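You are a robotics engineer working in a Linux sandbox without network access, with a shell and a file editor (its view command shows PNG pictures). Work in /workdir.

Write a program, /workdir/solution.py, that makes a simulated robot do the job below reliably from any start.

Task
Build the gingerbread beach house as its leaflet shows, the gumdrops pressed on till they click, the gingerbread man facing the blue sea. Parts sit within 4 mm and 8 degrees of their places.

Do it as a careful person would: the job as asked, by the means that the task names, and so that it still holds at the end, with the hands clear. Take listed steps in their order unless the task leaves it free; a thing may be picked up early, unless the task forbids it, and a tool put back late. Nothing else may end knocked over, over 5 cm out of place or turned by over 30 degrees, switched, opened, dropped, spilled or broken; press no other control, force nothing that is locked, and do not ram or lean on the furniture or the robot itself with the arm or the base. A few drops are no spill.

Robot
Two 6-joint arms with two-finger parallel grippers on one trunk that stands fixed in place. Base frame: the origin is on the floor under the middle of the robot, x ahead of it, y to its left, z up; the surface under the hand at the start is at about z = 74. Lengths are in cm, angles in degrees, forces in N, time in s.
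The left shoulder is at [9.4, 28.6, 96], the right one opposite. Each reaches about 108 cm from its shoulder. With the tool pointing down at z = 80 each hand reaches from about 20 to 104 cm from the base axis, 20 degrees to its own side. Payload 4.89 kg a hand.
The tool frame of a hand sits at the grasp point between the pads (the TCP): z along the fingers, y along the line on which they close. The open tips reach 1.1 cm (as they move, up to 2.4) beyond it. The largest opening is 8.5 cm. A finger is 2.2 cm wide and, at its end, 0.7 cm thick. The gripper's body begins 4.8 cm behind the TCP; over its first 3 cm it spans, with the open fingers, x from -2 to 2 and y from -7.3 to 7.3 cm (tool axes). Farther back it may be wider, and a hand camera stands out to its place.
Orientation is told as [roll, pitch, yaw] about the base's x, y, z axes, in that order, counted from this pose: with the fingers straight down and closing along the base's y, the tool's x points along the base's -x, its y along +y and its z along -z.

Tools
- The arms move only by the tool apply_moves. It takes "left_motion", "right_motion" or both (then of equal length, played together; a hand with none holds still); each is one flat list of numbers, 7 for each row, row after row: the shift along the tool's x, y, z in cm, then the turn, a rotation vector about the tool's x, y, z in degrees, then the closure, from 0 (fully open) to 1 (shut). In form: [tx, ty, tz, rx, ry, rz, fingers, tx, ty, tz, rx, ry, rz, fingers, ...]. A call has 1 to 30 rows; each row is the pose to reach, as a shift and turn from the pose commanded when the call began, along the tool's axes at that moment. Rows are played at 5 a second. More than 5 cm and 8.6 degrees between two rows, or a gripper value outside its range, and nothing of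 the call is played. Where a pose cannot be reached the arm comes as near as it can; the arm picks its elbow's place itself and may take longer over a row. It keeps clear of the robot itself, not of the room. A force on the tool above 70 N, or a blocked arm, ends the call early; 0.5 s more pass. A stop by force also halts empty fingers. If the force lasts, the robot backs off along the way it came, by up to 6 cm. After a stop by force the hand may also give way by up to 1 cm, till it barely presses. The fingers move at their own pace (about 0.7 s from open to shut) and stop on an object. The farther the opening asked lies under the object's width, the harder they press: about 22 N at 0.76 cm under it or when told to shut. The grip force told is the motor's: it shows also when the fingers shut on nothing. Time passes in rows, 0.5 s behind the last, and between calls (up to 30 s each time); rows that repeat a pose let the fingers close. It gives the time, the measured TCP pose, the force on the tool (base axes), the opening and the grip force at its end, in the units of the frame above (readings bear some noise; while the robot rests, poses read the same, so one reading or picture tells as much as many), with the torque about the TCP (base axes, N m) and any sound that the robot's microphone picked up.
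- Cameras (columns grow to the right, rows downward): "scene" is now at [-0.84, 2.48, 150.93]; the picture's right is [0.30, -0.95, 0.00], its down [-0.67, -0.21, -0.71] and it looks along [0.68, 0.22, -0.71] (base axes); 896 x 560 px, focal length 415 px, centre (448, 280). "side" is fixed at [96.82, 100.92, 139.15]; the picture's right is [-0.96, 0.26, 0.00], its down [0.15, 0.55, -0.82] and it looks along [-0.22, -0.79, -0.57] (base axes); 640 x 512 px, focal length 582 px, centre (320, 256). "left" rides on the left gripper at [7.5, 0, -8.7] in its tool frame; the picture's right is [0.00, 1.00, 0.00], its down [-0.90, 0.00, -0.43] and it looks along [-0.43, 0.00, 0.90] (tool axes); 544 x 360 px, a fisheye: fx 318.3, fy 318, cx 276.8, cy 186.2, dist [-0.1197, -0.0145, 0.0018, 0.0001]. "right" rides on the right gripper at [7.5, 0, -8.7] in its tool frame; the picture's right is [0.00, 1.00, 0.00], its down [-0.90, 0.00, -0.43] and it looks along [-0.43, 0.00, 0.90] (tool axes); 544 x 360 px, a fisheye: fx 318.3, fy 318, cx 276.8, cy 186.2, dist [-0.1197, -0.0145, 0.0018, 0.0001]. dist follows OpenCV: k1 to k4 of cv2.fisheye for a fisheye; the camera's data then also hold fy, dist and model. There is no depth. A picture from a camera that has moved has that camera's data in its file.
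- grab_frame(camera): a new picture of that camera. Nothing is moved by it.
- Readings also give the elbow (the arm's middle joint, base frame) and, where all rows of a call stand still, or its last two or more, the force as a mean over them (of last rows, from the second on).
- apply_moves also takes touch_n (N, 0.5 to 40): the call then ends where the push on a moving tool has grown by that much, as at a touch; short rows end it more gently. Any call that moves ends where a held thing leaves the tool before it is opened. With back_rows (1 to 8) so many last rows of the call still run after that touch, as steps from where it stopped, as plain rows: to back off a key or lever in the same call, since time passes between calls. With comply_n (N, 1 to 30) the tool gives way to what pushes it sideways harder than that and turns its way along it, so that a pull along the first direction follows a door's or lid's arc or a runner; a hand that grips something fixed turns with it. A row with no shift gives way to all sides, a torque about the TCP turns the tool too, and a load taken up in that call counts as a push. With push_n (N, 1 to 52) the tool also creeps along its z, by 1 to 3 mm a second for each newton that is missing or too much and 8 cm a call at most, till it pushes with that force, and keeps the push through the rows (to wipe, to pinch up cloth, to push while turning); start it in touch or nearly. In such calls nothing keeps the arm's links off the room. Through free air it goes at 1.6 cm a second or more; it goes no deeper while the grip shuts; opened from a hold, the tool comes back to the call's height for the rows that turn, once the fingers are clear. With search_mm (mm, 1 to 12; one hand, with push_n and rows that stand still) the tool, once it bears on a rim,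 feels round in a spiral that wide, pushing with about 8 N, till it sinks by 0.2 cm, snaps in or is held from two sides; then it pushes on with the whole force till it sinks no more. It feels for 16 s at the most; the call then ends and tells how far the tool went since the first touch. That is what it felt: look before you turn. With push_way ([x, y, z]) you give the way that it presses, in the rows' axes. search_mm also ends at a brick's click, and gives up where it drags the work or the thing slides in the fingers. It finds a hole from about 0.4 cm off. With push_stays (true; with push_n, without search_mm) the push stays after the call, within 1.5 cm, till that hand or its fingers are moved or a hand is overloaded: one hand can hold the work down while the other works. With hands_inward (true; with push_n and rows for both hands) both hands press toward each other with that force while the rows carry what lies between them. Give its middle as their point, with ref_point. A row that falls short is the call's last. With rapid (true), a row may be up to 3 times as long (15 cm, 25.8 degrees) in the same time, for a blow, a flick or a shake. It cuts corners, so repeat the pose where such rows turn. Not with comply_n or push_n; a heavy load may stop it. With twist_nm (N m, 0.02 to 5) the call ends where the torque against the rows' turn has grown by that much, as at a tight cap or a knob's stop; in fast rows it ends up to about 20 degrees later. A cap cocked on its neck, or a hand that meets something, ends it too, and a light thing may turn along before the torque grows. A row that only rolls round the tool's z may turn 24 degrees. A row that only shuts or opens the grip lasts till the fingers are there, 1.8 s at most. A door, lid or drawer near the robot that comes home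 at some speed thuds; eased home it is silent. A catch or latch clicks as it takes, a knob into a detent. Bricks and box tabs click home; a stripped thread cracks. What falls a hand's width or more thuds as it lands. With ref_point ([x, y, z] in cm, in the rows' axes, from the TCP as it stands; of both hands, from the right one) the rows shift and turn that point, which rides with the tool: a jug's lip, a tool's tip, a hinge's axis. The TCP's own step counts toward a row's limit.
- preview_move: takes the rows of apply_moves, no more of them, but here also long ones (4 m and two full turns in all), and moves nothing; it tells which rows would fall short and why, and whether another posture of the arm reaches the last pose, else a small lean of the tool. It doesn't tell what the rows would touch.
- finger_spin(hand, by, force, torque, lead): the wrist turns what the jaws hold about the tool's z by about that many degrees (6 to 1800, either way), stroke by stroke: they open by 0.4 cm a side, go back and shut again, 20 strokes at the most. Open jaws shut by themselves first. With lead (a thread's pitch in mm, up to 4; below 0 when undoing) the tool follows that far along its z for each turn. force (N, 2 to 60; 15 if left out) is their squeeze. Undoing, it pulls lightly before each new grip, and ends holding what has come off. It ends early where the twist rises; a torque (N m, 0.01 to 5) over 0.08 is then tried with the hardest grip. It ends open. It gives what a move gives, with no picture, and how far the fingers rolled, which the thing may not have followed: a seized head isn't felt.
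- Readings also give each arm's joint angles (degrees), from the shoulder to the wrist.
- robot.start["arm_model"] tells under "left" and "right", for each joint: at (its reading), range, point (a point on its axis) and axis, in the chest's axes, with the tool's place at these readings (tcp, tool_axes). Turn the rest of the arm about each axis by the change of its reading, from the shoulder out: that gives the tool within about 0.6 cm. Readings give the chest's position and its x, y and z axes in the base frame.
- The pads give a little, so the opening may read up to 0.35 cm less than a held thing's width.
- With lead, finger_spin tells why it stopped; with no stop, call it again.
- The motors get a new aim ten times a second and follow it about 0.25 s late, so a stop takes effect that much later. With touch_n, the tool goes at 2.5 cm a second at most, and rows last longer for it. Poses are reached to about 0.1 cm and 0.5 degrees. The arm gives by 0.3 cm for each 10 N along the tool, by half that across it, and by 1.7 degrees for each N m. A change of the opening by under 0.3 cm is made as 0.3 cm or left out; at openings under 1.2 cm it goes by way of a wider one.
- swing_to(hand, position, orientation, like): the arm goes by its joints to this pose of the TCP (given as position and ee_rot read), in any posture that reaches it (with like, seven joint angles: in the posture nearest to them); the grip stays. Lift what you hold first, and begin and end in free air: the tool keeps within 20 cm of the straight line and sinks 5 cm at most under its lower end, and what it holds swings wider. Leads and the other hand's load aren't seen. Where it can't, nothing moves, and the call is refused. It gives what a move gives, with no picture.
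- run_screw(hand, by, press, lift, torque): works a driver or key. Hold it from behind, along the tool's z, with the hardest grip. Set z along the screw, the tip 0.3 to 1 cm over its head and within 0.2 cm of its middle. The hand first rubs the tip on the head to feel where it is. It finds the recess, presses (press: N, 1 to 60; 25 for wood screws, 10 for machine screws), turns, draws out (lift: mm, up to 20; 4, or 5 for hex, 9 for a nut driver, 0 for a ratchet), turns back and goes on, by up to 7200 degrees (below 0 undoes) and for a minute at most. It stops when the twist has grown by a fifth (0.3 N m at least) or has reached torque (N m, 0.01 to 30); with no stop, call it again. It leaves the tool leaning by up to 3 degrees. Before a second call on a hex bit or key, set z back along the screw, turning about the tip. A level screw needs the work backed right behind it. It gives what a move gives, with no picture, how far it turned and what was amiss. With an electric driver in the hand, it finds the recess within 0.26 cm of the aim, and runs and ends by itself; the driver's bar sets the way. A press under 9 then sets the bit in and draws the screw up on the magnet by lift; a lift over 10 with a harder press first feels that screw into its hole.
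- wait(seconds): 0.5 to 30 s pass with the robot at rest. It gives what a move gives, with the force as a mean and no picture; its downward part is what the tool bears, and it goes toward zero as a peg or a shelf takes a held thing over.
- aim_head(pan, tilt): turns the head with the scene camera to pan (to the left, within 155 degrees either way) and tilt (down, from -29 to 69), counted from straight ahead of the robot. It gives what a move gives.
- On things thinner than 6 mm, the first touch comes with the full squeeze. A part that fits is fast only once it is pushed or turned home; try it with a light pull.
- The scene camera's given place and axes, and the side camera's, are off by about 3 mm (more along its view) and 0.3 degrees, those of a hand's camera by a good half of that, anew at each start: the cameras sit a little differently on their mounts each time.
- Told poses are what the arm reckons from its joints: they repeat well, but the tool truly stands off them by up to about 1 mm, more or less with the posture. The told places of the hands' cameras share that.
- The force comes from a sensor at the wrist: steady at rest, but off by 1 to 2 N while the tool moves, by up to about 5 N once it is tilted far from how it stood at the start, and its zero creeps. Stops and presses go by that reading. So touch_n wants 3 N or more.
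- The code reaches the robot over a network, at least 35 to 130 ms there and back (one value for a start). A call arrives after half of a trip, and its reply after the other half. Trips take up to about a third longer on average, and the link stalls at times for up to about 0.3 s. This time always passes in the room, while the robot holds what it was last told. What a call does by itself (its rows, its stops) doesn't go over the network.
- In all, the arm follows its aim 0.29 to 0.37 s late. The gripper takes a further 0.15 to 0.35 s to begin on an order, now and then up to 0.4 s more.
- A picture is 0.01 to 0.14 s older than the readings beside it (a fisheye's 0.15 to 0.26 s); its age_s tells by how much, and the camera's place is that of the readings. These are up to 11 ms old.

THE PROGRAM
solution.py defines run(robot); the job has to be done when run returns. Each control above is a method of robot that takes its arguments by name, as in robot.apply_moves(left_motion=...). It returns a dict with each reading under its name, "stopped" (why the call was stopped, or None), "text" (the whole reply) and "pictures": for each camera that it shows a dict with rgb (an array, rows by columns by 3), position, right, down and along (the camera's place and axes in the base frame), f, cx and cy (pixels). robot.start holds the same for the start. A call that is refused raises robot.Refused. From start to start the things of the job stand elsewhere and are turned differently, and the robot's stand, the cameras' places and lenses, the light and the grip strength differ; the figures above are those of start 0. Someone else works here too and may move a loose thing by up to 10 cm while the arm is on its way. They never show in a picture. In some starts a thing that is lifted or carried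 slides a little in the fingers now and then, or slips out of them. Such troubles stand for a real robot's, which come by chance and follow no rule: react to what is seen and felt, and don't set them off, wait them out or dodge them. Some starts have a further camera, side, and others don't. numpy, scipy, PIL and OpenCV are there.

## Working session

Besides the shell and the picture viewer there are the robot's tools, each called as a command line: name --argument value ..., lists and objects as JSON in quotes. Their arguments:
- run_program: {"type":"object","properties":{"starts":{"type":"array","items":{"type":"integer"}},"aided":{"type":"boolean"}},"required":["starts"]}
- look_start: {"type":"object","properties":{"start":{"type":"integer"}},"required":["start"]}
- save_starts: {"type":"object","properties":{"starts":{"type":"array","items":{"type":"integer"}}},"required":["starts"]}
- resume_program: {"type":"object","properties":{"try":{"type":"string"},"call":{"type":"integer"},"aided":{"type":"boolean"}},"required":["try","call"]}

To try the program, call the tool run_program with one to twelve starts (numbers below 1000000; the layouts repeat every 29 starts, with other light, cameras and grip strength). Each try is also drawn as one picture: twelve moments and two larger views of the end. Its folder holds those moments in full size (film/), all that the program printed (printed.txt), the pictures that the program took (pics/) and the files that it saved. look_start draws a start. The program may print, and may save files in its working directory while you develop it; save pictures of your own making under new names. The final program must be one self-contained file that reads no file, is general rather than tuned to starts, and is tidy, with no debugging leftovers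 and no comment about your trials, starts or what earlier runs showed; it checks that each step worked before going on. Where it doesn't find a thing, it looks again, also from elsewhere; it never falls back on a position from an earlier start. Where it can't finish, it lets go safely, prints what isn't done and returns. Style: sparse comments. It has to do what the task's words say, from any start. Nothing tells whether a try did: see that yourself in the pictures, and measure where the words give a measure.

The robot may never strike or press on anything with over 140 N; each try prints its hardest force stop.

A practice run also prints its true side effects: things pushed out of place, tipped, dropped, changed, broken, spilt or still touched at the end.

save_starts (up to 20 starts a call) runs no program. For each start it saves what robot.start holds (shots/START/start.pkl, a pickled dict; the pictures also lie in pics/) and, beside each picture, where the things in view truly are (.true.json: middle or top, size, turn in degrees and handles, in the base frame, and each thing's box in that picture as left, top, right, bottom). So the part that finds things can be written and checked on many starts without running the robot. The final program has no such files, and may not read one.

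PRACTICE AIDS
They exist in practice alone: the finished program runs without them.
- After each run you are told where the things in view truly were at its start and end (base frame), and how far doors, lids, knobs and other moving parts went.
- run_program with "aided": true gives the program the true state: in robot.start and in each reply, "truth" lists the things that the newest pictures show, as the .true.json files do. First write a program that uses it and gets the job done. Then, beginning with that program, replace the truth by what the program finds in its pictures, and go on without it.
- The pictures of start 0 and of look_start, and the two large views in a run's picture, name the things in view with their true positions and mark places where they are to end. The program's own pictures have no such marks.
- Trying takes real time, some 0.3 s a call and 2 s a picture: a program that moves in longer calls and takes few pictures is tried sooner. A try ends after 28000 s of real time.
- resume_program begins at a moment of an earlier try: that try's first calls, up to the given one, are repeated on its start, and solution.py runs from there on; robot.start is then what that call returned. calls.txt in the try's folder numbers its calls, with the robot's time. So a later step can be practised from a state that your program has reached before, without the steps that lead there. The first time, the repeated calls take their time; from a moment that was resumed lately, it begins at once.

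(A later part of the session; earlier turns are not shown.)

run_program --starts '[195,196,197,198,199,200,201,202]' --aided true

```text
start 195: the program crashed; ended at 1055 s after 609 calls; force stops 0; side effects: none; picture: runs/021_start195/film.png
truly, at the start (base frame, cm): candy stilt middle [59.9, 22.8, 77.9], turned -135.0 degrees; candy stilt middle [56.5, 19.4, 77.9], turned -135.0 degrees; candy stilt middle [53.1, 16.1, 77.9], turned -135.0 degrees; candy stilt middle [49.7, 12.7, 77.9], turned -135.0 degrees; gingerbread deck middle [106.3, 36.5, 76.0], turned -135.0 degrees; gingerbread gable middle [100.5, 44.5, 79.8], turned -135.0 degrees; gingerbread wall middle [94.0, 51.0, 77.6], turned -135.0 degrees; gingerbread roof middle [77.5, 44.3, 75.8], turned -142.0 degrees; gingerbread gable middle [97.2, 47.7, 79.8], turned -135.0 degrees; gingerbread wall middle [90.7, 54.2, 77.6], turned -135.0 degrees; gingerbread roof middle [75.4, 33.8, 75.8], turned -135.0 degrees; ridge candy middle [87.1, 45.5, 76.2], turned -135.0 degrees; palm trunk middle [61.3, 3.0, 81.6], turned -135.0 degrees; palm top middle [68.0, 9.8, 75.6], turned -135.0 degrees; cookie surfboard middle [62.6, 15.9, 78.6], turned -135.0 degrees; gingerbread man middle [56.4, 9.8, 78.3], turned -135.0 degrees
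truly, at the end (base frame, cm): candy stilt middle [83.3, 21.5, 78.3], turned -121.0 degrees; candy stilt middle [91.4, 29.5, 78.3], turned -136.0 degrees; candy stilt middle [89.7, 15.1, 78.3], turned -146.0 degrees; candy stilt middle [97.8, 23.2, 78.3], turned -121.0 degrees; gingerbread deck middle [90.5, 22.3, 80.8], turned -135.0 degrees; gingerbread gable middle [88.5, 24.2, 84.2], turned -135.0 degrees; gingerbread wall middle [88.3, 20.1, 83.1], turned 135.0 degrees; gingerbread roof middle [92.7, 24.5, 88.0], turned -134.0 degrees; gingerbread gable middle [92.6, 20.3, 84.2], turned -135.0 degrees; gingerbread wall middle [92.7, 24.6, 83.1], turned 135.0 degrees; gingerbread roof middle [88.3, 20.1, 88.0], turned -134.0 degrees; ridge candy middle [90.5, 22.3, 89.5], turned -134.0 degrees; palm trunk middle [83.4, 11.7, 82.0], turned -12.0 degrees; palm top middle [83.4, 11.7, 88.2], turned -107.0 degrees; cookie surfboard middle [71.4, 14.6, 75.1], turned -136.0 degrees; gingerbread man middle [65.8, 9.6, 75.1], turned -28.0 degrees
Trying again: the stilt left the fingers.
Trying again: the red gumdrop left the fingers.
Trying again: the gable left the fingers.
Trying again: the palm trunk left the fingers.
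Trying again: the gingerbread man left the fingers.
Trying again: the surfboard left the fingers.
Trying again: the fingers did not get round the surfboard.
Traceback (most recent call last):
  File "solution.py", line 1797, in run
    try: _run(robot)
         ~~~~^^^^^^^
  File "solution.py", line 1793, in run
    _run0(robot)
    ~~~~~^^^^^^^
  File "solution.py", line 1693, in run
    builder.build()
    ~~~~~~~~~~~~~^^
  File "solution.py", line 1670, in build
    self.review()
    ~~~~~~~~~~~^^
  File "solution.py", line 1658, in review
    self.inspect(part, part.place, views)
    ~~~~~~~~~~~~^^^^^^^^^^^^^^^^^^^^^^^^^
  File "solution.py", line 1518, in inspect
    if self.sits(part, place, views):
       ~~~~~~~~~^^^^^^^^^^^^^^^^^^^^
  File "solution.py", line 1505, in sits
    held_still = refine(kind.shapes, place, views, freedom(0.03, 0.4), 0.2, centre, part.floor)[1]
                 ~~~~~~^^^^^^^^^^^^^^^^^^^^^^^^^^^^^^^^^^^^^^^^^^^^^^^^^^^^^^^^^^^^^^^^^^^^^^^^
  File "solution.py", line 665, in refine
    narrowed = axes @ np.diag([1, 1 - squash + total[6], 1, 1]) @ inverse(axes) @ pose
               ~~~~~~~~~~~~~~~~~~~~~~~~~~~~~~~~~~~~~~~~~~~~~~~~~~~~~~~~~~~~~~~~~^~~~~~
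ValueError: matmul: Input operand 1 does not have enough dimensions (has 0, gufunc core with signature (n?,k),(k,m?)->(n?,m?) requires 1)

start 196: the program crashed; ended at 1482 s after 908 calls; force stops 0; side effects: gb drop on the floor; picture: runs/021_start196/film.png
truly, at the start (base frame, cm): candy stilt middle [59.9, 22.8, 77.9], turned -135.0 degrees; candy stilt middle [56.5, 19.4, 77.9], turned -135.0 degrees; candy stilt middle [53.1, 16.1, 77.9], turned -135.0 degrees; candy stilt middle [49.7, 12.7, 77.9], turned -135.0 degrees; gingerbread deck middle [107.0, 35.0, 76.0], turned 155.0 degrees; gingerbread gable middle [100.5, 44.5, 79.8], turned -135.0 degrees; gingerbread wall middle [94.0, 51.0, 77.6], turned -135.0 degrees; gingerbread roof middle [81.9, 40.3, 75.8], turned -135.0 degrees; gingerbread gable middle [97.2, 47.7, 79.8], turned -135.0 degrees; gingerbread wall middle [90.7, 54.2, 77.6], turned -135.0 degrees; gingerbread roof middle [71.1, 29.6, 75.8], turned 12.0 degrees; ridge candy middle [87.1, 45.5, 76.2], turned -135.0 degrees; palm trunk middle [61.3, 3.0, 81.6], turned -135.0 degrees; palm top middle [66.5, -1.3, 75.6], turned -138.0 degrees; cookie surfboard middle [62.6, 15.9, 78.6], turned -135.0 degrees; gingerbread man middle [56.4, 9.8, 78.3], turned -135.0 degrees
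truly, at the end (base frame, cm): candy stilt middle [97.8, 23.2, 78.3], turned -135.0 degrees; candy stilt middle [91.4, 29.5, 78.3], turned -135.0 degrees; candy stilt middle [83.3, 21.5, 78.3], turned -120.0 degrees; candy stilt middle [89.7, 15.1, 78.3], turned -116.0 degrees; gingerbread deck middle [90.5, 22.3, 80.8], turned -135.0 degrees; gingerbread gable middle [88.5, 24.2, 84.2], turned -134.0 degrees; gingerbread wall middle [92.9, 24.5, 83.1], turned 135.0 degrees; gingerbread roof middle [92.7, 24.5, 88.0], turned -134.0 degrees; gingerbread gable middle [92.6, 20.3, 84.2], turned -134.0 degrees; gingerbread wall middle [88.4, 20.0, 83.1], turned 135.0 degrees; gingerbread roof middle [88.4, 20.0, 88.0], turned 46.0 degrees; ridge candy middle [90.6, 22.2, 89.5], turned -134.0 degrees; palm trunk middle [87.9, -4.3, 74.6], turned 124.0 degrees; palm top middle [66.5, -1.3, 75.6], turned -138.0 degrees; cookie surfboard middle [78.9, 20.3, 79.0], turned -135.0 degrees; gingerbread man middle [77.9, 16.0, 78.6], turned -135.0 degrees
Trying again: the stilt left the fingers.
Trying again: the stilt left the fingers.
Trying again: the red gumdrop left the fingers.
Trying again: the wall left the fingers.
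Trying again: the palm trunk left the fingers.
Trying again: the palm trunk is not where it was.
Trying again: the palm trunk is not where it was.
Trying again: the palm trunk is not where it was.
Trying again: the palm trunk is not where it was.
Trying again: the gingerbread man left the fingers.
Trying again: the surfboard left the fingers.
Traceback (most recent call last):
  File "solution.py", line 1797, in run
    try: _run(robot)
         ~~~~^^^^^^^
  File "solution.py", line 1793, in run
    _run0(robot)
    ~~~~~^^^^^^^
  File "solution.py", line 1693, in run
    builder.build()
    ~~~~~~~~~~~~~^^
  File "solution.py", line 1670, in build
    self.review()
    ~~~~~~~~~~~^^
  File "solution.py", line 1658, in review
    self.inspect(part, part.place, views)
    ~~~~~~~~~~~~^^^^^^^^^^^^^^^^^^^^^^^^^
  File "solution.py", line 1518, in inspect
    if self.sits(part, place, views):
       ~~~~~~~~~^^^^^^^^^^^^^^^^^^^^
  File "solution.py", line 1505, in sits
    held_still = refine(kind.shapes, place, views, freedom(0.03, 0.4), 0.2, centre, part.floor)[1]
                 ~~~~~~^^^^^^^^^^^^^^^^^^^^^^^^^^^^^^^^^^^^^^^^^^^^^^^^^^^^^^^^^^^^^^^^^^^^^^^^
  File "solution.py", line 665, in refine
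    narrowed = axes @ np.diag([1, 1 - squash + total[6], 1, 1]) @ inverse(axes) @ pose
               ~~~~~~~~~~~~~~~~~~~~~~~~~~~~~~~~~~~~~~~~~~~~~~~~~~~~~~~~~~~~~~~~~^~~~~~
ValueError: matmul: Input operand 1 does not have enough dimensions (has 0, gufunc core with signature (n?,k),(k,m?)->(n?,m?) requires 1)

start 197: the program crashed; ended at 1645 s after 933 calls; force stops 0; side effects: none; picture: runs/021_start197/film.png
truly, at the start (base frame, cm): candy stilt middle [59.9, 22.8, 77.9], turned -135.0 degrees; candy stilt middle [56.5, 19.4, 77.9], turned -135.0 degrees; candy stilt middle [53.1, 16.1, 77.9], turned -135.0 degrees; candy stilt middle [49.7, 12.7, 77.9], turned -135.0 degrees; gingerbread deck middle [107.2, 32.2, 76.0], turned -136.0 degrees; gingerbread gable middle [100.5, 44.5, 79.8], turned -135.0 degrees; gingerbread wall middle [94.0, 51.0, 77.6], turned -135.0 degrees; gingerbread roof middle [78.4, 43.6, 75.8], turned 63.0 degrees; gingerbread gable middle [97.2, 47.7, 79.8], turned -135.0 degrees; gingerbread wall middle [90.7, 54.2, 77.6], turned -135.0 degrees; gingerbread roof middle [75.4, 33.8, 75.8], turned -135.0 degrees; ridge candy middle [87.1, 45.5, 76.2], turned -135.0 degrees; palm trunk middle [61.3, 3.0, 81.6], turned -135.0 degrees; palm top middle [68.3, -2.3, 75.6], turned 165.0 degrees; cookie surfboard middle [62.6, 15.9, 78.6], turned -135.0 degrees; gingerbread man middle [56.4, 9.8, 78.3], turned -135.0 degrees
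truly, at the end (base frame, cm): candy stilt middle [89.7, 15.2, 78.3], turned -135.0 degrees; candy stilt middle [91.4, 29.6, 78.3], turned -135.0 degrees; candy stilt middle [83.3, 21.5, 78.3], turned -139.0 degrees; candy stilt middle [97.8, 23.2, 78.3], turned -120.0 degrees; gingerbread deck middle [90.5, 22.3, 80.8], turned -135.0 degrees; gingerbread gable middle [88.5, 24.3, 84.2], turned -135.0 degrees; gingerbread wall middle [94.0, 51.0, 77.6], turned -135.0 degrees; gingerbread roof middle [78.4, 43.6, 75.8], turned 63.0 degrees; gingerbread gable middle [103.6, 34.3, 75.2], turned -63.0 degrees; gingerbread wall middle [90.7, 54.2, 77.6], turned -135.0 degrees; gingerbread roof middle [75.4, 33.8, 75.8], turned -135.0 degrees; ridge candy middle [87.1, 45.5, 76.2], turned -135.0 degrees; palm trunk middle [74.5, 9.7, 76.5], turned -68.0 degrees; palm top middle [68.3, -2.3, 75.6], turned 165.0 degrees; cookie surfboard middle [81.0, 23.8, 76.8], turned 150.0 degrees; gingerbread man middle [77.9, 16.0, 78.6], turned -135.0 degrees
Trying again: the stilt left the fingers.
Trying again: the red gumdrop left the fingers.
Trying again: the gable left the fingers.
Trying again: the palm trunk left the fingers.
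Trying again: the palm trunk is not where it was.
Trying again: the palm trunk is not where it was.
Trying again: the palm trunk is not where it was.
Trying again: the palm trunk is not where it was.
Trying again: the palm trunk is not where it was.
Trying again: the palm trunk is not where it was.
Trying again: the palm trunk is not where it was.
Trying again: the palm trunk is not where it was.
Trying again: the palm trunk is not where it was.
Trying again: the gingerbread man left the fingers.
Trying again: the surfboard left the fingers.
Traceback (most recent call last):
  File "solution.py", line 1797, in run
    try: _run(robot)
         ~~~~^^^^^^^
  File "solution.py", line 1793, in run
    _run0(robot)
    ~~~~~^^^^^^^
  File "solution.py", line 1693, in run
    builder.build()
    ~~~~~~~~~~~~~^^
  File "solution.py", line 1670, in build
    self.review()
    ~~~~~~~~~~~^^
  File "solution.py", line 1658, in review
    self.inspect(part, part.place, views)
    ~~~~~~~~~~~~^^^^^^^^^^^^^^^^^^^^^^^^^
  File "solution.py", line 1518, in inspect
    if self.sits(part, place, views):
       ~~~~~~~~~^^^^^^^^^^^^^^^^^^^^
  File "solution.py", line 1505, in sits
    held_still = refine(kind.shapes, place, views, freedom(0.03, 0.4), 0.2, centre, part.floor)[1]
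                 ~~~~~~^^^^^^^^^^^^^^^^^^^^^^^^^^^^^^^^^^^^^^^^^^^^^^^^^^^^^^^^^^^^^^^^^^^^^^^^
  File "solution.py", line 665, in refine
    narrowed = axes @ np.diag([1, 1 - squash + total[6], 1, 1]) @ inverse(axes) @ pose
               ~~~~~~~~~~~~~~~~~~~~~~~~~~~~~~~~~~~~~~~~~~~~~~~~~~~~~~~~~~~~~~~~~^~~~~~
ValueError: matmul: Input operand 1 does not have enough dimensions (has 0, gufunc core with signature (n?,k),(k,m?)->(n?,m?) requires 1)

start 198: the program crashed; ended at 1728 s after 855 calls; force stops 0; side effects: none; picture: runs/021_start198/film.png
truly, at the start (base frame, cm): candy stilt middle [59.9, 22.8, 77.9], turned -135.0 degrees; candy stilt middle [56.5, 19.4, 77.9], turned -135.0 degrees; candy stilt middle [53.1, 16.1, 77.9], turned -135.0 degrees; candy stilt middle [49.7, 12.7, 77.9], turned -135.0 degrees; gingerbread deck middle [104.9, 32.7, 76.0], turned -58.0 degrees; gingerbread gable middle [100.5, 44.5, 79.8], turned -135.0 degrees; gingerbread wall middle [94.0, 51.0, 77.6], turned -135.0 degrees; gingerbread roof middle [81.9, 40.3, 75.8], turned -135.0 degrees; gingerbread gable middle [97.2, 47.7, 79.8], turned -135.0 degrees; gingerbread wall middle [90.7, 54.2, 77.6], turned -135.0 degrees; gingerbread roof middle [75.4, 33.8, 75.8], turned -135.0 degrees; ridge candy middle [87.1, 45.5, 76.2], turned -135.0 degrees; palm trunk middle [61.3, 3.0, 81.6], turned -135.0 degrees; palm top middle [76.0, 3.3, 75.6], turned 141.0 degrees; cookie surfboard middle [62.6, 15.9, 78.6], turned -135.0 degrees; gingerbread man middle [56.4, 9.8, 78.3], turned -135.0 degrees
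truly, at the end (base frame, cm): candy stilt middle [89.7, 15.1, 78.3], turned -134.0 degrees; candy stilt middle [91.4, 29.6, 78.3], turned -131.0 degrees; candy stilt middle [97.8, 23.2, 78.3], turned -124.0 degrees; candy stilt middle [83.4, 21.5, 78.3], turned 52.0 degrees; gingerbread deck middle [90.6, 22.3, 80.8], turned -135.0 degrees; gingerbread gable middle [88.6, 24.2, 84.2], turned -135.0 degrees; gingerbread wall middle [88.4, 20.0, 83.1], turned 135.0 degrees; gingerbread roof middle [88.3, 20.1, 88.0], turned -135.0 degrees; gingerbread gable middle [92.6, 20.2, 84.2], turned -136.0 degrees; gingerbread wall middle [92.9, 24.5, 83.1], turned 135.0 degrees; gingerbread roof middle [92.8, 24.4, 88.0], turned -135.0 degrees; ridge candy middle [90.5, 22.3, 89.5], turned -135.0 degrees; palm trunk middle [83.5, 11.6, 82.0], turned 177.0 degrees; palm top middle [83.5, 11.5, 88.2], turned 136.0 degrees; cookie surfboard middle [72.7, 14.3, 75.4], turned -156.0 degrees; gingerbread man middle [64.4, 12.4, 75.2], turned -32.0 degrees
Trying again: the stilt left the fingers.
Trying again: the red gumdrop did not go into its place.
Trying again: the red gumdrop did not go into its place.
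Trying again: the red gumdrop did not go into its place.
Trying again: the red gumdrop did not go into its place.
Trying again: the red gumdrop does not sit in its place.
Trying again: the green gumdrop left the fingers.
Trying again: the wall left the fingers.
Trying again: the palm trunk left the fingers.
Trying again: the gingerbread man left the fingers.
Trying again: the gingerbread man is not where it was.
Trying again: the surfboard left the fingers.
Traceback (most recent call last):
  File "solution.py", line 1797, in run
    try: _run(robot)
         ~~~~^^^^^^^
  File "solution.py", line 1793, in run
    _run0(robot)
    ~~~~~^^^^^^^
  File "solution.py", line 1693, in run
    builder.build()
    ~~~~~~~~~~~~~^^
  File "solution.py", line 1670, in build
    self.review()
    ~~~~~~~~~~~^^
  File "solution.py", line 1658, in review
    self.inspect(part, part.place, views)
    ~~~~~~~~~~~~^^^^^^^^^^^^^^^^^^^^^^^^^
  File "solution.py", line 1518, in inspect
    if self.sits(part, place, views):
       ~~~~~~~~~^^^^^^^^^^^^^^^^^^^^
  File "solution.py", line 1505, in sits
    held_still = refine(kind.shapes, place, views, freedom(0.03, 0.4), 0.2, centre, part.floor)[1]
                 ~~~~~~^^^^^^^^^^^^^^^^^^^^^^^^^^^^^^^^^^^^^^^^^^^^^^^^^^^^^^^^^^^^^^^^^^^^^^^^
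  File "solution.py", line 665, in refine
    narrowed = axes @ np.diag([1, 1 - squash + total[6], 1, 1]) @ inverse(axes) @ pose
               ~~~~~~~~~~~~~~~~~~~~~~~~~~~~~~~~~~~~~~~~~~~~~~~~~~~~~~~~~~~~~~~~~^~~~~~
ValueError: matmul: Input operand 1 does not have enough dimensions (has 0, gufunc core with signature (n?,k),(k,m?)->(n?,m?) requires 1)

start 199: the program crashed; ended at 1031 s after 597 calls; force stops 0; side effects: none; picture: runs/021_start199/film.png
truly, at the start (base frame, cm): candy stilt middle [59.9, 22.8, 77.9], turned -135.0 degrees; candy stilt middle [56.5, 19.4, 77.9], turned -135.0 degrees; candy stilt middle [53.1, 16.1, 77.9], turned -135.0 degrees; candy stilt middle [49.7, 12.7, 77.9], turned -135.0 degrees; gingerbread deck middle [106.3, 36.5, 76.0], turned -135.0 degrees; gingerbread gable middle [100.5, 44.5, 79.8], turned -135.0 degrees; gingerbread wall middle [94.0, 51.0, 77.6], turned -135.0 degrees; gingerbread roof middle [83.9, 39.6, 75.8], turned 74.0 degrees; gingerbread gable middle [97.2, 47.7, 79.8], turned -135.0 degrees; gingerbread wall middle [90.7, 54.2, 77.6], turned -135.0 degrees; gingerbread roof middle [75.4, 33.8, 75.8], turned -135.0 degrees; ridge candy middle [87.1, 45.5, 76.2], turned -135.0 degrees; palm trunk middle [61.3, 3.0, 81.6], turned -135.0 degrees; palm top middle [70.6, 2.0, 75.6], turned 42.0 degrees; cookie surfboard middle [62.6, 15.9, 78.6], turned -135.0 degrees; gingerbread man middle [56.4, 9.8, 78.3], turned -135.0 degrees
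truly, at the end (base frame, cm): candy stilt middle [89.7, 15.2, 78.3], turned -134.0 degrees; candy stilt middle [83.3, 21.5, 78.3], turned -155.0 degrees; candy stilt middle [91.3, 29.5, 78.3], turned -122.0 degrees; candy stilt middle [97.8, 23.2, 78.3], turned -122.0 degrees; gingerbread deck middle [90.5, 22.3, 80.8], turned -135.0 degrees; gingerbread gable middle [95.4, 35.1, 80.7], turned -139.0 degrees; gingerbread wall middle [94.0, 51.0, 77.6], turned -135.0 degrees; gingerbread roof middle [83.9, 39.6, 75.8], turned 74.0 degrees; gingerbread gable middle [92.5, 20.4, 84.2], turned -135.0 degrees; gingerbread wall middle [90.7, 54.2, 77.6], turned -135.0 degrees; gingerbread roof middle [75.4, 33.8, 75.8], turned -135.0 degrees; ridge candy middle [87.1, 45.5, 76.2], turned -135.0 degrees; palm trunk middle [83.4, 9.3, 77.1], turned 123.0 degrees; palm top middle [70.6, 2.1, 75.6], turned 42.0 degrees; cookie surfboard middle [78.9, 20.3, 79.0], turned -135.0 degrees; gingerbread man middle [54.2, 12.7, 75.9], turned -127.0 degrees
Trying again: the stilt left the fingers.
Trying again: the red gumdrop left the fingers.
Trying again: the gable left the fingers.
Trying again: the palm trunk left the fingers.
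Trying again: the palm trunk is not where it was.
Trying again: the gingerbread man left the fingers.
Trying again: the surfboard left the fingers.
Traceback (most recent call last):
  File "solution.py", line 1797, in run
    try: _run(robot)
         ~~~~^^^^^^^
  File "solution.py", line 1793, in run
    _run0(robot)
    ~~~~~^^^^^^^
  File "solution.py", line 1693, in run
    builder.build()
    ~~~~~~~~~~~~~^^
  File "solution.py", line 1670, in build
    self.review()
    ~~~~~~~~~~~^^
  File "solution.py", line 1658, in review
    self.inspect(part, part.place, views)
    ~~~~~~~~~~~~^^^^^^^^^^^^^^^^^^^^^^^^^
  File "solution.py", line 1518, in inspect
    if self.sits(part, place, views):
       ~~~~~~~~~^^^^^^^^^^^^^^^^^^^^
  File "solution.py", line 1505, in sits
    held_still = refine(kind.shapes, place, views, freedom(0.03, 0.4), 0.2, centre, part.floor)[1]
                 ~~~~~~^^^^^^^^^^^^^^^^^^^^^^^^^^^^^^^^^^^^^^^^^^^^^^^^^^^^^^^^^^^^^^^^^^^^^^^^
  File "solution.py", line 665, in refine
    narrowed = axes @ np.diag([1, 1 - squash + total[6], 1, 1]) @ inverse(axes) @ pose
               ~~~~~~~~~~~~~~~~~~~~~~~~~~~~~~~~~~~~~~~~~~~~~~~~~~~~~~~~~~~~~~~~~^~~~~~
ValueError: matmul: Input operand 1 does not have enough dimensions (has 0, gufunc core with signature (n?,k),(k,m?)->(n?,m?) requires 1)

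start 200: the program crashed; ended at 972 s after 536 calls; force stops 0; side effects: none; picture: runs/021_start200/film.png
truly, at the start (base frame, cm): candy stilt middle [59.9, 22.8, 77.9], turned -135.0 degrees; candy stilt middle [56.5, 19.4, 77.9], turned -135.0 degrees; candy stilt middle [53.1, 16.1, 77.9], turned -135.0 degrees; candy stilt middle [49.7, 12.7, 77.9], turned -135.0 degrees; gingerbread deck middle [106.3, 36.5, 76.0], turned -135.0 degrees; gingerbread gable middle [100.5, 44.5, 79.8], turned -135.0 degrees; gingerbread wall middle [94.0, 51.0, 77.6], turned -135.0 degrees; gingerbread roof middle [81.9, 40.3, 75.8], turned -135.0 degrees; gingerbread gable middle [97.2, 47.7, 79.8], turned -135.0 degrees; gingerbread wall middle [90.7, 54.2, 77.6], turned -135.0 degrees; gingerbread roof middle [75.4, 33.8, 75.8], turned -135.0 degrees; ridge candy middle [87.1, 45.5, 76.2], turned -135.0 degrees; palm trunk middle [61.3, 3.0, 81.6], turned -135.0 degrees; palm top middle [73.0, -0.2, 75.6], turned 90.0 degrees; cookie surfboard middle [62.6, 15.9, 78.6], turned -135.0 degrees; gingerbread man middle [56.4, 9.8, 78.3], turned -135.0 degrees
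truly, at the end (base frame, cm): candy stilt middle [83.4, 21.5, 78.3], turned -121.0 degrees; candy stilt middle [89.7, 15.1, 78.3], turned -149.0 degrees; candy stilt middle [91.4, 29.5, 78.3], turned -121.0 degrees; candy stilt middle [97.7, 23.2, 78.3], turned -120.0 degrees; gingerbread deck middle [90.5, 22.3, 80.8], turned -135.0 degrees; gingerbread gable middle [101.6, 43.4, 79.7], turned -135.0 degrees; gingerbread wall middle [94.0, 51.0, 77.6], turned -135.0 degrees; gingerbread roof middle [81.9, 40.3, 75.8], turned -135.0 degrees; gingerbread gable middle [97.8, 41.9, 79.0], turned -135.0 degrees; gingerbread wall middle [90.7, 54.2, 77.6], turned -135.0 degrees; gingerbread roof middle [75.4, 33.8, 75.8], turned -135.0 degrees; ridge candy middle [87.1, 45.5, 76.2], turned -135.0 degrees; palm trunk middle [83.4, 11.6, 82.0], turned -161.0 degrees; palm top middle [83.4, 11.7, 88.2], turned 76.0 degrees; cookie surfboard middle [66.7, 20.1, 76.2], turned -135.0 degrees; gingerbread man middle [61.5, 11.4, 76.9], turned -144.0 degrees
Trying again: the stilt left the fingers.
Trying again: the green gumdrop left the fingers.
Trying again: the gable left the fingers.
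Trying again: the gable is not where it was.
Trying again: the palm trunk left the fingers.
Trying again: the gingerbread man left the fingers.
Trying again: the surfboard left the fingers.
Traceback (most recent call last):
  File "solution.py", line 1797, in run
    try: _run(robot)
         ~~~~^^^^^^^
  File "solution.py", line 1793, in run
    _run0(robot)
    ~~~~~^^^^^^^
  File "solution.py", line 1693, in run
    builder.build()
    ~~~~~~~~~~~~~^^
  File "solution.py", line 1670, in build
    self.review()
    ~~~~~~~~~~~^^
  File "solution.py", line 1658, in review
    self.inspect(part, part.place, views)
    ~~~~~~~~~~~~^^^^^^^^^^^^^^^^^^^^^^^^^
  File "solution.py", line 1518, in inspect
    if self.sits(part, place, views):
       ~~~~~~~~~^^^^^^^^^^^^^^^^^^^^
  File "solution.py", line 1505, in sits
    held_still = refine(kind.shapes, place, views, freedom(0.03, 0.4), 0.2, centre, part.floor)[1]
                 ~~~~~~^^^^^^^^^^^^^^^^^^^^^^^^^^^^^^^^^^^^^^^^^^^^^^^^^^^^^^^^^^^^^^^^^^^^^^^^
  File "solution.py", line 665, in refine
    narrowed = axes @ np.diag([1, 1 - squash + total[6], 1, 1]) @ inverse(axes) @ pose
               ~~~~~~~~~~~~~~~~~~~~~~~~~~~~~~~~~~~~~~~~~~~~~~~~~~~~~~~~~~~~~~~~~^~~~~~
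ValueError: matmul: Input operand 1 does not have enough dimensions (has 0, gufunc core with signature (n?,k),(k,m?)->(n?,m?) requires 1)

start 201: the program crashed; ended at 1530 s after 884 calls; force stops 0; side effects: none; picture: runs/021_start201/film.png
truly, at the start (base frame, cm): candy stilt middle [59.9, 22.8, 77.9], turned -135.0 degrees; candy stilt middle [56.5, 19.4, 77.9], turned -135.0 degrees; candy stilt middle [53.1, 16.1, 77.9], turned -135.0 degrees; candy stilt middle [49.7, 12.7, 77.9], turned -135.0 degrees; gingerbread deck middle [106.3, 36.5, 76.0], turned -135.0 degrees; gingerbread gable middle [100.5, 44.5, 79.8], turned -135.0 degrees; gingerbread wall middle [94.0, 51.0, 77.6], turned -135.0 degrees; gingerbread roof middle [81.9, 40.3, 75.8], turned -135.0 degrees; gingerbread gable middle [97.2, 47.7, 79.8], turned -135.0 degrees; gingerbread wall middle [90.7, 54.2, 77.6], turned -135.0 degrees; gingerbread roof middle [75.4, 33.8, 75.8], turned -135.0 degrees; ridge candy middle [87.1, 45.5, 76.2], turned -135.0 degrees; palm trunk middle [61.3, 3.0, 81.6], turned -135.0 degrees; palm top middle [75.9, 5.4, 75.6], turned -8.0 degrees; cookie surfboard middle [62.6, 15.9, 78.6], turned -135.0 degrees; gingerbread man middle [56.4, 9.8, 78.3], turned -135.0 degrees
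truly, at the end (base frame, cm): candy stilt middle [83.3, 21.5, 78.3], turned -176.0 degrees; candy stilt middle [91.4, 29.6, 78.3], turned -135.0 degrees; candy stilt middle [89.7, 15.1, 78.3], turned -135.0 degrees; candy stilt middle [97.8, 23.2, 78.3], turned -122.0 degrees; gingerbread deck middle [90.5, 22.3, 80.8], turned -135.0 degrees; gingerbread gable middle [88.4, 24.3, 84.2], turned -135.0 degrees; gingerbread wall middle [94.0, 51.0, 77.6], turned -135.0 degrees; gingerbread roof middle [81.9, 40.3, 75.8], turned -135.0 degrees; gingerbread gable middle [95.6, 17.7, 78.5], turned -135.0 degrees; gingerbread wall middle [90.7, 54.2, 77.6], turned -135.0 degrees; gingerbread roof middle [75.4, 33.8, 75.8], turned -135.0 degrees; ridge candy middle [87.1, 45.5, 76.2], turned -135.0 degrees; palm trunk middle [64.5, 2.1, 76.5], turned -93.0 degrees; palm top middle [75.9, 5.4, 75.6], turned -8.0 degrees; cookie surfboard middle [72.6, 14.1, 75.2], turned -157.0 degrees; gingerbread man middle [77.9, 16.0, 78.6], turned -135.0 degrees
Trying again: the stilt left the fingers.
Trying again: the green gumdrop left the fingers.
Trying again: the gable left the fingers.
Trying again: the palm trunk left the fingers.
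Trying again: the palm trunk is not where it was.
Trying again: the palm trunk did not go into its place.
Trying again: the palm trunk is not where it was.
Trying again: the palm trunk is not where it was.
Trying again: the palm trunk is not where it was.
Trying again: the palm trunk is not where it was.
Trying again: the palm trunk is not where it was.
Trying again: the palm trunk is not where it was.
Trying again: the palm trunk is not where it was.
Trying again: the gingerbread man left the fingers.
Trying again: the surfboard left the fingers.
Traceback (most recent call last):
  File "solution.py", line 1797, in run
    try: _run(robot)
         ~~~~^^^^^^^
  File "solution.py", line 1793, in run
    _run0(robot)
    ~~~~~^^^^^^^
  File "solution.py", line 1693, in run
    builder.build()
    ~~~~~~~~~~~~~^^
  File "solution.py", line 1670, in build
    self.review()
    ~~~~~~~~~~~^^
  File "solution.py", line 1658, in review
    self.inspect(part, part.place, views)
    ~~~~~~~~~~~~^^^^^^^^^^^^^^^^^^^^^^^^^
  File "solution.py", line 1518, in inspect
    if self.sits(part, place, views):
       ~~~~~~~~~^^^^^^^^^^^^^^^^^^^^
  File "solution.py", line 1505, in sits
    held_still = refine(kind.shapes, place, views, freedom(0.03, 0.4), 0.2, centre, part.floor)[1]
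                 ~~~~~~^^^^^^^^^^^^^^^^^^^^^^^^^^^^^^^^^^^^^^^^^^^^^^^^^^^^^^^^^^^^^^^^^^^^^^^^
  File "solution.py", line 665, in refine
    narrowed = axes @ np.diag([1, 1 - squash + total[6], 1, 1]) @ inverse(axes) @ pose
               ~~~~~~~~~~~~~~~~~~~~~~~~~~~~~~~~~~~~~~~~~~~~~~~~~~~~~~~~~~~~~~~~~^~~~~~
ValueError: matmul: Input operand 1 does not have enough dimensions (has 0, gufunc core with signature (n?,k),(k,m?)->(n?,m?) requires 1)

start 202: the program ran to its end; ended at 261 s after 138 calls; force stops 0; side effects: none; picture: runs/021_start202/film.png
truly, at the start (base frame, cm): candy stilt middle [59.9, 22.8, 77.9], turned -135.0 degrees; candy stilt middle [56.5, 19.4, 77.9], turned -135.0 degrees; candy stilt middle [53.1, 16.1, 77.9], turned -135.0 degrees; candy stilt middle [49.7, 12.7, 77.9], turned -135.0 degrees; gingerbread deck middle [106.8, 32.0, 76.0], turned -38.0 degrees; gingerbread gable middle [100.5, 44.5, 79.8], turned -135.0 degrees; gingerbread wall middle [94.0, 51.0, 77.6], turned -135.0 degrees; gingerbread roof middle [81.9, 40.3, 75.8], turned -135.0 degrees; gingerbread gable middle [97.2, 47.7, 79.8], turned -135.0 degrees; gingerbread wall middle [90.7, 54.2, 77.6], turned -135.0 degrees; gingerbread roof middle [75.4, 33.8, 75.8], turned -135.0 degrees; ridge candy middle [87.1, 45.5, 76.2], turned -135.0 degrees; palm trunk middle [61.3, 3.0, 81.6], turned -135.0 degrees; palm top middle [66.8, -1.6, 75.6], turned 120.0 degrees; cookie surfboard middle [62.6, 15.9, 78.6], turned -135.0 degrees; gingerbread man middle [56.4, 9.8, 78.3], turned -135.0 degrees
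truly, at the end (base frame, cm): candy stilt middle [89.7, 15.2, 78.3], turned -136.0 degrees; candy stilt middle [91.4, 29.6, 78.3], turned -135.0 degrees; candy stilt middle [65.8, 16.7, 75.6], turned -49.0 degrees; candy stilt middle [97.7, 23.2, 78.3], turned -120.0 degrees; gingerbread deck middle [106.8, 32.0, 76.0], turned -38.0 degrees; gingerbread gable middle [100.5, 44.5, 79.8], turned -135.0 degrees; gingerbread wall middle [94.0, 51.0, 77.6], turned -135.0 degrees; gingerbread roof middle [81.9, 40.3, 75.8], turned -135.0 degrees; gingerbread gable middle [97.2, 47.7, 79.8], turned -135.0 degrees; gingerbread wall middle [90.7, 54.2, 77.6], turned -135.0 degrees; gingerbread roof middle [75.4, 33.8, 75.8], turned -135.0 degrees; ridge candy middle [87.1, 45.5, 76.2], turned -135.0 degrees; palm trunk middle [61.3, 3.0, 81.6], turned -135.0 degrees; palm top middle [66.8, -1.6, 75.6], turned 120.0 degrees; cookie surfboard middle [62.6, 15.9, 78.6], turned -135.0 degrees; gingerbread man middle [56.4, 9.8, 78.3], turned -135.0 degrees
Trying again: the stilt left the fingers.
Stopped: the stilt cannot be gripped where it lies.
Not done: stilt, deck, green gumdrop, red gumdrop, green gumdrop, red gumdrop, gable, gable, wall, wall, roof, roof, ridge, palm trunk, palm top, gingerbread man, surfboard.
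```

```bash
cd /workdir; for s in 195 196 197 198 199 200 201 202; do echo "== $s"; grep -E "^(DROPPED|  truth|refound|STEP rearr|SETBACK|TROUBLE)" runs/021_start$s/log.txt | grep -v -E "left the fingers" | awk '/^  truth/{ if ($NF>3) print; next} {print}' | cut -c1-105 | awk '{k=$1 $2 $3; c[k]++; if (c[k]<3) print}' | sed 's/gingerbread //; s/SETBACK the/SB/; s/refound/rf/; s/DROPPED/DROP/; s/  truth/  tr/' ; done | head -190
```

```text
== 195
DROP stilt 10 15 [0.13,13.79,86.08]
rf stilt 0.78 [1.53,12.32,79.49] -0.37 0.01
rf deck 0.53 [-26.68,10.6,76.13] -134.99 0.02
DROP red gumdrop 12 22 [6.02,2.93,87.23]
rf red gumdrop 0.85 [15.81,3.21,75.81] -16.07 86.14
DROP gable 1 11 [-17.26,2.96,94.17]
rf gable 0.57 [-28.16,-3.8,79.57] 44.56 0.01
DROP palm trunk 0 8 [14.35,8.86,92.28]
  tr palm trunk [20.22,7.78,75.5] 115.0 90
rf palm trunk 0.55 [20.4,7.8,75.6] 115.0 90.0
DROP man 1 8 [14.78,3.13,85.98]
  tr man [20.93,0.85,75.1] -28.0 90
rf man 0.52 [20.99,0.86,75.05] -27.51 90.0
TROUBLE the man cannot be gripped where it lies
DROP surfboard 1 7 [3.42,2.43,88.41]
  tr cookie surfboard [13.44,1.27,75.1] -136.0 90
rf surfboard 0.8 [13.5,1.41,75.2] 43.89 90.0
STEP rearrange surfboard [13.5,1.41,75.2] [27.58,-6.36,104.0] [-46.11,0.0,0.0] [-65.0,-45.0,0.0] 0.5
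SB fingers did not get round the surfboard
rf surfboard 0.81 [-9.33,0.75,76.53] 124.54 84.45
TROUBLE the surfboard cannot be gripped where it lies
== 196
rf stilt 0.89 [25.94,-10.39,77.81] 0.13 0.0
DROP stilt 0 14 [20.11,-4.99,89.46]
rf stilt 0.88 [25.78,-10.31,77.83] 0.12 0.0
DROP red gumdrop 0 25 [9.76,-17.24,81.39]
TROUBLE the red gumdrop is nowhere to be seen
DROP wall 8 16 [-11.34,5.23,95.95]
rf wall 0.85 [-15.99,0.22,77.64] 169.38 0.0
DROP palm trunk 3 8 [6.93,12.01,92.44]
  tr palm trunk [15.13,26.3,74.6] 124.0 90
rf palm trunk 0.61 [25.88,-21.24,87.66] -132.1 2.92
SB palm trunk is not where it was
rf palm trunk 0.54 [-37.77,-22.8,81.84] -133.82 10.36
SB palm trunk is not where it was
TROUBLE the palm trunk is nowhere to be seen
DROP man 2 8 [7.76,4.89,87.61]
  tr man [19.73,2.05,75.1] -140.0 90
rf man 0.5 [19.66,2.2,75.13] -139.54 90.0
STEP rearrange man [19.66,2.2,75.13] [27.58,-6.36,104.0] [130.46,0.0,0.0] [115.0,45.0,0.0] 0.
DROP surfboard 0 7 [6.92,0.91,88.1]
  tr cookie surfboard [15.27,0.57,75.1] -143.0 90
rf surfboard 0.78 [15.23,0.64,75.11] 37.22 90.0
STEP rearrange surfboard [15.23,0.64,75.11] [27.58,-6.36,104.0] [127.22,0.0,0.0] [115.0,45.0,0.0] 0.5
== 197
DROP stilt 3 15 [12.74,0.51,89.45]
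rf stilt 0.9 [20.6,-7.71,77.84] 0.0 0.0
DROP red gumdrop 5 10 [-11.29,4.78,88.65]
rf red gumdrop 0.88 [-1.29,6.86,81.25] -0.03 0.0
DROP gable 4 11 [-7.64,9.71,94.16]
  tr gable [-23.9,4.1,80.2] -143.0 77
TROUBLE the gable is nowhere to be seen
DROP palm trunk 1 8 [10.71,10.27,92.23]
  tr palm trunk [14.71,6.93,76.5] -68.0 81
rf palm trunk 0.65 [27.08,-21.1,87.13] -136.55 17.12
SB palm trunk is not where it was
rf palm trunk 0.58 [-36.89,-22.54,82.57] -134.81 6.29
SB palm trunk is not where it was
TROUBLE the palm trunk would not go into its place
DROP man 3 8 [7.8,4.83,87.67]
  tr man [16.19,3.89,76.2] -140.0 72
rf man 0.61 [16.16,3.87,76.29] -138.51 72.52
STEP rearrange man [16.16,3.87,76.29] [27.58,-6.36,104.0] [128.15,17.48,-11.01] [115.0,45.0,0
DROP surfboard 4 7 [4.06,2.49,88.18]
  tr cookie surfboard [0.14,1.56,76.8] 150.0 90
rf surfboard 0.85 [0.12,1.48,76.78] 150.0 90.0
TROUBLE the surfboard cannot be gripped where it lies
== 198
DROP stilt 1 18 [21.2,-7.48,89.59]
  tr candy stilt [29.56,-7.64,75.6] 164.0 90
rf stilt 0.71 [29.6,-7.57,75.64] -15.9 90.0
STEP rearrange stilt [29.6,-7.57,75.64] [5.31,-12.47,75.62] [-15.9,-14.0,0.0] [0.0,-14.0,0.0] 2.5
SB red gumdrop did not go into its place
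SB red gumdrop did not go into its place
rf red gumdrop 0.92 [-9.13,1.41,77.36] 20.87 87.34
DROP green gumdrop 1 13 [19.29,2.33,86.08]
rf green gumdrop 0.8 [28.55,-3.42,75.79] 3.18 9.23
STEP rearrange palm trunk [28.78,2.35,81.58] [19.8,2.03,74.92] [-30.8,0.0,0.0] [-15.0,0.0,0.0] 0.0
DROP wall 2 16 [-18.29,-1.53,91.4]
  tr wall [-24.61,-3.96,76.2] -138.0 91
rf wall 0.81 [-24.63,-3.92,76.2] 41.91 88.49
STEP rearrange wall [-24.63,-3.92,76.2] [27.58,-6.36,104.0] [41.91,-14.63,1.56] [25.0,0.0,-45.0] 0.0
DROP palm trunk 1 7 [7.18,12.02,92.45]
  tr palm trunk [14.35,12.94,75.9] -72.0 94
rf palm trunk 0.62 [14.36,13.0,75.85] 87.48 85.97
STEP rearrange palm trunk [14.36,13.0,75.85] [-0.24,-12.08,75.52] [-2.53,-15.97,0.0] [30.0,-20.0,0.0] 0.0
DROP man 3 9 [11.48,4.99,86.54]
  tr man [16.62,3.04,75.2] -27.0 90
rf man 0.6 [16.56,3.06,75.22] -26.57 90.0
STEP rearrange man [16.56,3.06,75.22] [27.58,-6.36,104.0] [-116.57,0.0,0.0] [115.0,45.0,0.0] 
SB man is not where it was
rf man 0.62 [19.9,-2.1,75.25] -31.51 90.0
TROUBLE the man cannot be gripped where it lies
DROP surfboard 2 7 [3.39,2.67,88.4]
  tr cookie surfboard [12.73,2.4,75.4] -156.0 92
rf surfboard 0.7 [-9.22,0.71,76.64] 132.88 86.94
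TROUBLE the surfboard cannot be gripped where it lies
== 199
DROP stilt 4 13 [-1.72,-0.46,86.49]
  tr candy stilt [6.43,-3.18,76.2] -123.0 78
rf stilt 0.82 [6.48,-3.2,76.2] 76.27 76.88
DROP red gumdrop 7 14 [-8.07,3.1,88.13]
rf red gumdrop 0.87 [-6.32,-3.1,75.78] -16.62 88.11
STEP rearrange red gumdrop [-6.32,-3.1,75.78] [4.89,-9.14,75.78] [-16.63,0.0,1.89] [0.0,0.0,0.0] 1.5
DROP gable 3 9 [-4.26,6.39,94.47]
  tr gable [-18.03,3.75,80.7] -138.0 37
TROUBLE the gable is nowhere to be seen
DROP palm trunk 4 8 [6.99,11.91,92.53]
  tr palm trunk [8.7,13.51,77.1] 123.0 90
rf palm trunk 0.53 [-26.65,-20.95,86.35] -135.47 13.26
SB palm trunk is not where it was
TROUBLE the palm trunk is nowhere to be seen
DROP man 0 8 [14.31,1.37,87.44]
  tr man [26.94,-9.55,75.9] -127.0 102
rf man 0.6 [26.99,-9.53,75.79] -126.8 76.25
TROUBLE the man cannot be gripped where it lies
DROP surfboard 0 7 [6.97,0.83,88.07]
  tr cookie surfboard [14.85,0.42,75.1] -135.0 90
rf surfboard 0.8 [14.93,0.48,75.12] 45.21 90.0
STEP rearrange surfboard [14.93,0.48,75.12] [27.58,-6.36,104.0] [135.21,0.0,0.0] [115.0,45.0,0.0] 0.0
== 200
DROP stilt 8 13 [-11.29,4.82,86.15]
rf stilt 0.79 [-5.16,1.39,79.46] -0.02 0.0
DROP green gumdrop 1 8 [3.17,12.07,87.6]
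rf green gumdrop 0.84 [13.7,6.75,75.78] -0.09 0.0
STEP rearrange red gumdrop [-10.13,-19.56,74.85] [5.97,-12.68,75.81] [91.58,13.94,0.0] [0.0,-8.0,0.0] 0.0
DROP gable 2 11 [-14.22,5.24,94.17]
  tr gable [-28.28,2.12,79.7] -135.0 19
  tr gable [-24.61,0.57,79.1] -135.0 30
TROUBLE the gable is nowhere to be seen
SB gable is not where it was
TROUBLE the gable is nowhere to be seen
DROP palm trunk 0 8 [14.18,8.75,92.28]
  tr palm trunk [20.44,8.7,75.5] -83.0 90
rf palm trunk 0.58 [20.44,8.65,75.52] 97.22 90.0
DROP man 1 8 [14.64,3.02,85.88]
  tr man [22.7,-3.46,76.9] -144.0 77
rf man 0.75 [-4.01,12.83,81.52] 164.76 73.52
TROUBLE the man cannot be gripped where it lies
DROP surfboard 0 8 [7.9,-0.87,88.7]
  tr cookie surfboard [12.87,-5.94,76.2] -135.0 86
rf surfboard 0.66 [-9.25,0.49,76.84] 130.97 89.37
TROUBLE the surfboard cannot be gripped where it lies
== 201
DROP stilt 0 8 [5.27,-0.97,85.5]
rf stilt 0.89 [13.37,-10.08,77.82] -0.09 0.0
DROP green gumdrop 0 10 [0.04,2.9,85.61]
rf green gumdrop 0.86 [7.67,-4.28,75.78] -0.01 0.0
DROP gable 8 11 [-4.41,12.06,94.19]
  tr gable [-5.87,16.19,78.5] -135.0 159
TROUBLE the gable is nowhere to be seen
DROP palm trunk 0 8 [14.34,8.61,92.04]
  tr palm trunk [21.99,3.18,76.2] -43.0 97
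rf palm trunk 0.51 [0.45,6.41,87.07] -0.03 0.0
SB palm trunk is not where it was
rf palm trunk 0.6 [22.08,3.17,76.09] 127.98 86.91
SB palm trunk did not go into its place
TROUBLE the palm trunk would not go into its place
DROP man 0 8 [14.42,1.36,87.29]
  tr man [18.95,2.69,75.1] -139.0 90
rf man 0.52 [18.92,2.75,75.11] -139.5 90.0
STEP rearrange man [18.92,2.75,75.11] [27.58,-6.36,104.0] [130.5,0.0,0.0] [115.0,45.0,0.0] 0.
DROP surfboard 2 7 [4.07,2.49,88.29]
  tr cookie surfboard [12.94,2.47,75.2] -157.0 90
rf surfboard 0.76 [12.98,2.56,75.14] 23.76 90.0
TROUBLE the surfboard cannot be gripped where it lies
== 202
DROP stilt 7 15 [2.57,11.07,89.46]
  tr candy stilt [15.91,-4.17,75.6] -49.0 90
rf stilt 0.77 [15.92,25.46,74.8] 128.54 90.0
TROUBLE the stilt cannot be gripped where it lies
TROUBLE the stilt cannot be gripped where it lies
```

```bash
cd /workdir; awk '/STEP red/{f=1} /SETBACK/{if(f) exit} f' runs/021_start198/log.txt | cut -c1-150 | head -44; grep -E "^found" runs/021_start195/log.txt | cut -c1-80 | head -4; grep -E "^sightings deck" runs/021_start*/log.txt | cut -c1-150
```

```text
STEP red gumdrop 0.01 [-13.07,-18.83,74.74] [15.12,0.0,0.0] [-0.28,0.0,0.0] 0.0
  #211 t412/762 9  [-9.09,-11.85,83.78] F [-0.6,-0.3,0.2] w 3.47 0.1   
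  #212 pic left 68
  #213 t414/765 5  [-13.12,-18.86,81.91] F [-0.1,-0.5,0.2] w 3.47 0.1   
  #214 pic left 69
relook 0.83 0.87 0.77 [0.01,0.02,0.0] [0.0,0.0,-0.03]
  #215 t415/767 3  [-13.02,-18.91,79.62] F [0.3,-0.4,0.7] w 2.99 0.0   
  #216 t417/769 6 t5 [-13.14,-18.78,77.4] F [0.2,-0.4,1.4] w 2.99 0.1   
at grasp [-0.08,0.01,0.04]
  #217 t419/771 3  [-13.14,-18.78,77.41] F [0.2,-0.3,1.4] w 1.61 8.6   
  #218 t421/774 4  [-13.13,-18.8,81.42] F [0.6,-0.1,0.1] w 1.61 8.2   
  #219 t424/778 9  [-11.27,4.99,88.78] F [-0.1,-0.3,0.7] w 1.61 8.4   
  #220 pic left 70
  #221 t426/783 8 t6 [-11.29,4.99,85.18] F [1.0,-0.9,0.5] w 1.61 9.0   
  #222 t428/789 5 t4 [-11.29,4.99,84.68] F [-0.2,-0.7,1.6] w 1.61 9.0 TOUCH5  
short (0, 0) 1.29 [0.0,-0.01]
  #223 t431/802 10 p6c1.5 [-11.34,5.05,84.68] F [-0.3,-0.9,5.4] w 1.61 8.1   
short pushed 1.29 [0.08,-0.01]
  #224 t434/812 19 t4 [-11.65,4.67,84.52] F [-0.3,0.0,-0.1] w 1.61 9.0 TOUCH12  
short (0, 0.5) 1.13 [0.03,0.48]
  #225 t436/818 14 t4 [-11.28,4.94,84.57] F [-0.2,-0.4,0.6] w 1.61 8.7 TOUCH10  
short (0, 0) 0.65 [-0.04,0.02]
  #226 t439/832 10 p6c1.5 [-11.29,4.99,84.56] F [0.0,-0.4,5.4] w 1.61 8.7   
short pushed 0.64 [0.0,0.0]
  #227 t441/841 14 t4 [-11.35,5.04,84.57] F [-1.1,-1.1,2.6] w 1.61 8.0 TOUCH7  
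short (0.13, 0) 0.65 [0.08,0.0]
  #228 t444/851 14 t4 [-11.17,4.94,84.57] F [0.2,-1.0,1.3] w 1.61 8.9 TOUCH9  
short (-0.13, 0) 0.65 [-0.12,-0.05]
  #229 t447/861 14 t4 [-11.46,4.94,84.54] F [-0.2,-0.7,2.0] w 1.61 8.9 TOUCH10  
short [0.07,0.12] 0.62 [0.09,0.15]
  #230 t449/870 14 t4 [-11.15,4.97,84.57] F [-0.4,-0.5,1.5] w 1.61 9.1 TOUCH10  
short [-0.07,-0.12] 0.65 [-0.11,-0.09]
  #231 t452/879 14 t4 [-11.36,4.91,84.55] F [0.0,-0.9,2.3] w 1.61 8.9 TOUCH10  
short [-0.07,0.12] 0.63 [-0.01,0.1]
  #232 t454/888 14 t4 [-11.22,5.11,84.55] F [-0.1,-0.1,2.1] w 1.61 8.7 TOUCH9  
short [0.07,-0.12] 0.63 [0.04,-0.14]
  #233 t457/896 14 t4 [-11.49,5.17,84.53] F [-0.1,-0.2,1.7] w 1.61 9.3 TOUCH10  
short (0.26, 0) 0.61 [0.27,0.01]
  #234 t459/904 14 t4 [-11.07,4.82,84.55] F [-0.1,-0.3,1.2] w 1.61 8.7 TOUCH8  
short (-0.26, 0) 0.63 [-0.28,-0.04]
  #235 t462/912 14 t4 [-11.53,5.06,84.53] F [0.0,0.0,1.2] w 1.61 9.0 TOUCH10  
short [0.2,0.13] 0.61 [0.22,0.11]
  #236 t464/920 14 t4 [-11.01,4.93,84.56] F [0.5,-0.1,1.5] w 1.61 8.7 TOUCH9  
short [-0.2,-0.13] 0.64 [-0.24,-0.16]
found roof 0.64 [-11.75,-15.3,74.87] -51.88 0.01
found roof 0.55 [-2.82,-9.45,74.93] -45.34 0.01
found palm top 0.62 [19.33,2.34,74.85] -134.83 0.0
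found gable 0.73 [-28.2,-3.82,76.04] -134.94 0.01
runs/021_start195/log.txt:sightings deck [(0.11, 0.49), (0.0, 0.03), (0.0, 0.06), (0.0, 0.08)]
runs/021_start195/log.txt:sightings deck [(0.13, 0.53), (0.12, 0.53), (0.09, 0.53), (0.0, 0.04), (0.0, 0.04), (0.0, 0.08)]
runs/021_start196/log.txt:sightings deck [(0.13, 0.53), (0.0, 0.03), (0.0, 0.06), (0.0, 0.09)]
runs/021_start197/log.txt:sightings deck [(0.18, 0.63), (0.0, 0.04), (0.0, 0.08), (0.0, 0.08)]
runs/021_start198/log.txt:sightings deck [(0.18, 0.62), (0.0, 0.05), (0.0, 0.07), (0.0, 0.09)]
runs/021_start199/log.txt:sightings deck [(0.13, 0.53), (0.0, 0.03), (0.0, 0.08), (0.0, 0.04)]
runs/021_start200/log.txt:sightings deck [(0.13, 0.54), (0.0, 0.03), (0.0, 0.05), (0.0, 0.07)]
runs/021_start201/log.txt:sightings deck [(0.14, 0.56), (0.0, 0.04), (0.0, 0.08), (0.0, 0.06)]
runs/021_start202/log.txt:sightings deck [(0.15, 0.57), (0.0, 0.04), (0.0, 0.06), (0.0, 0.1)]
```

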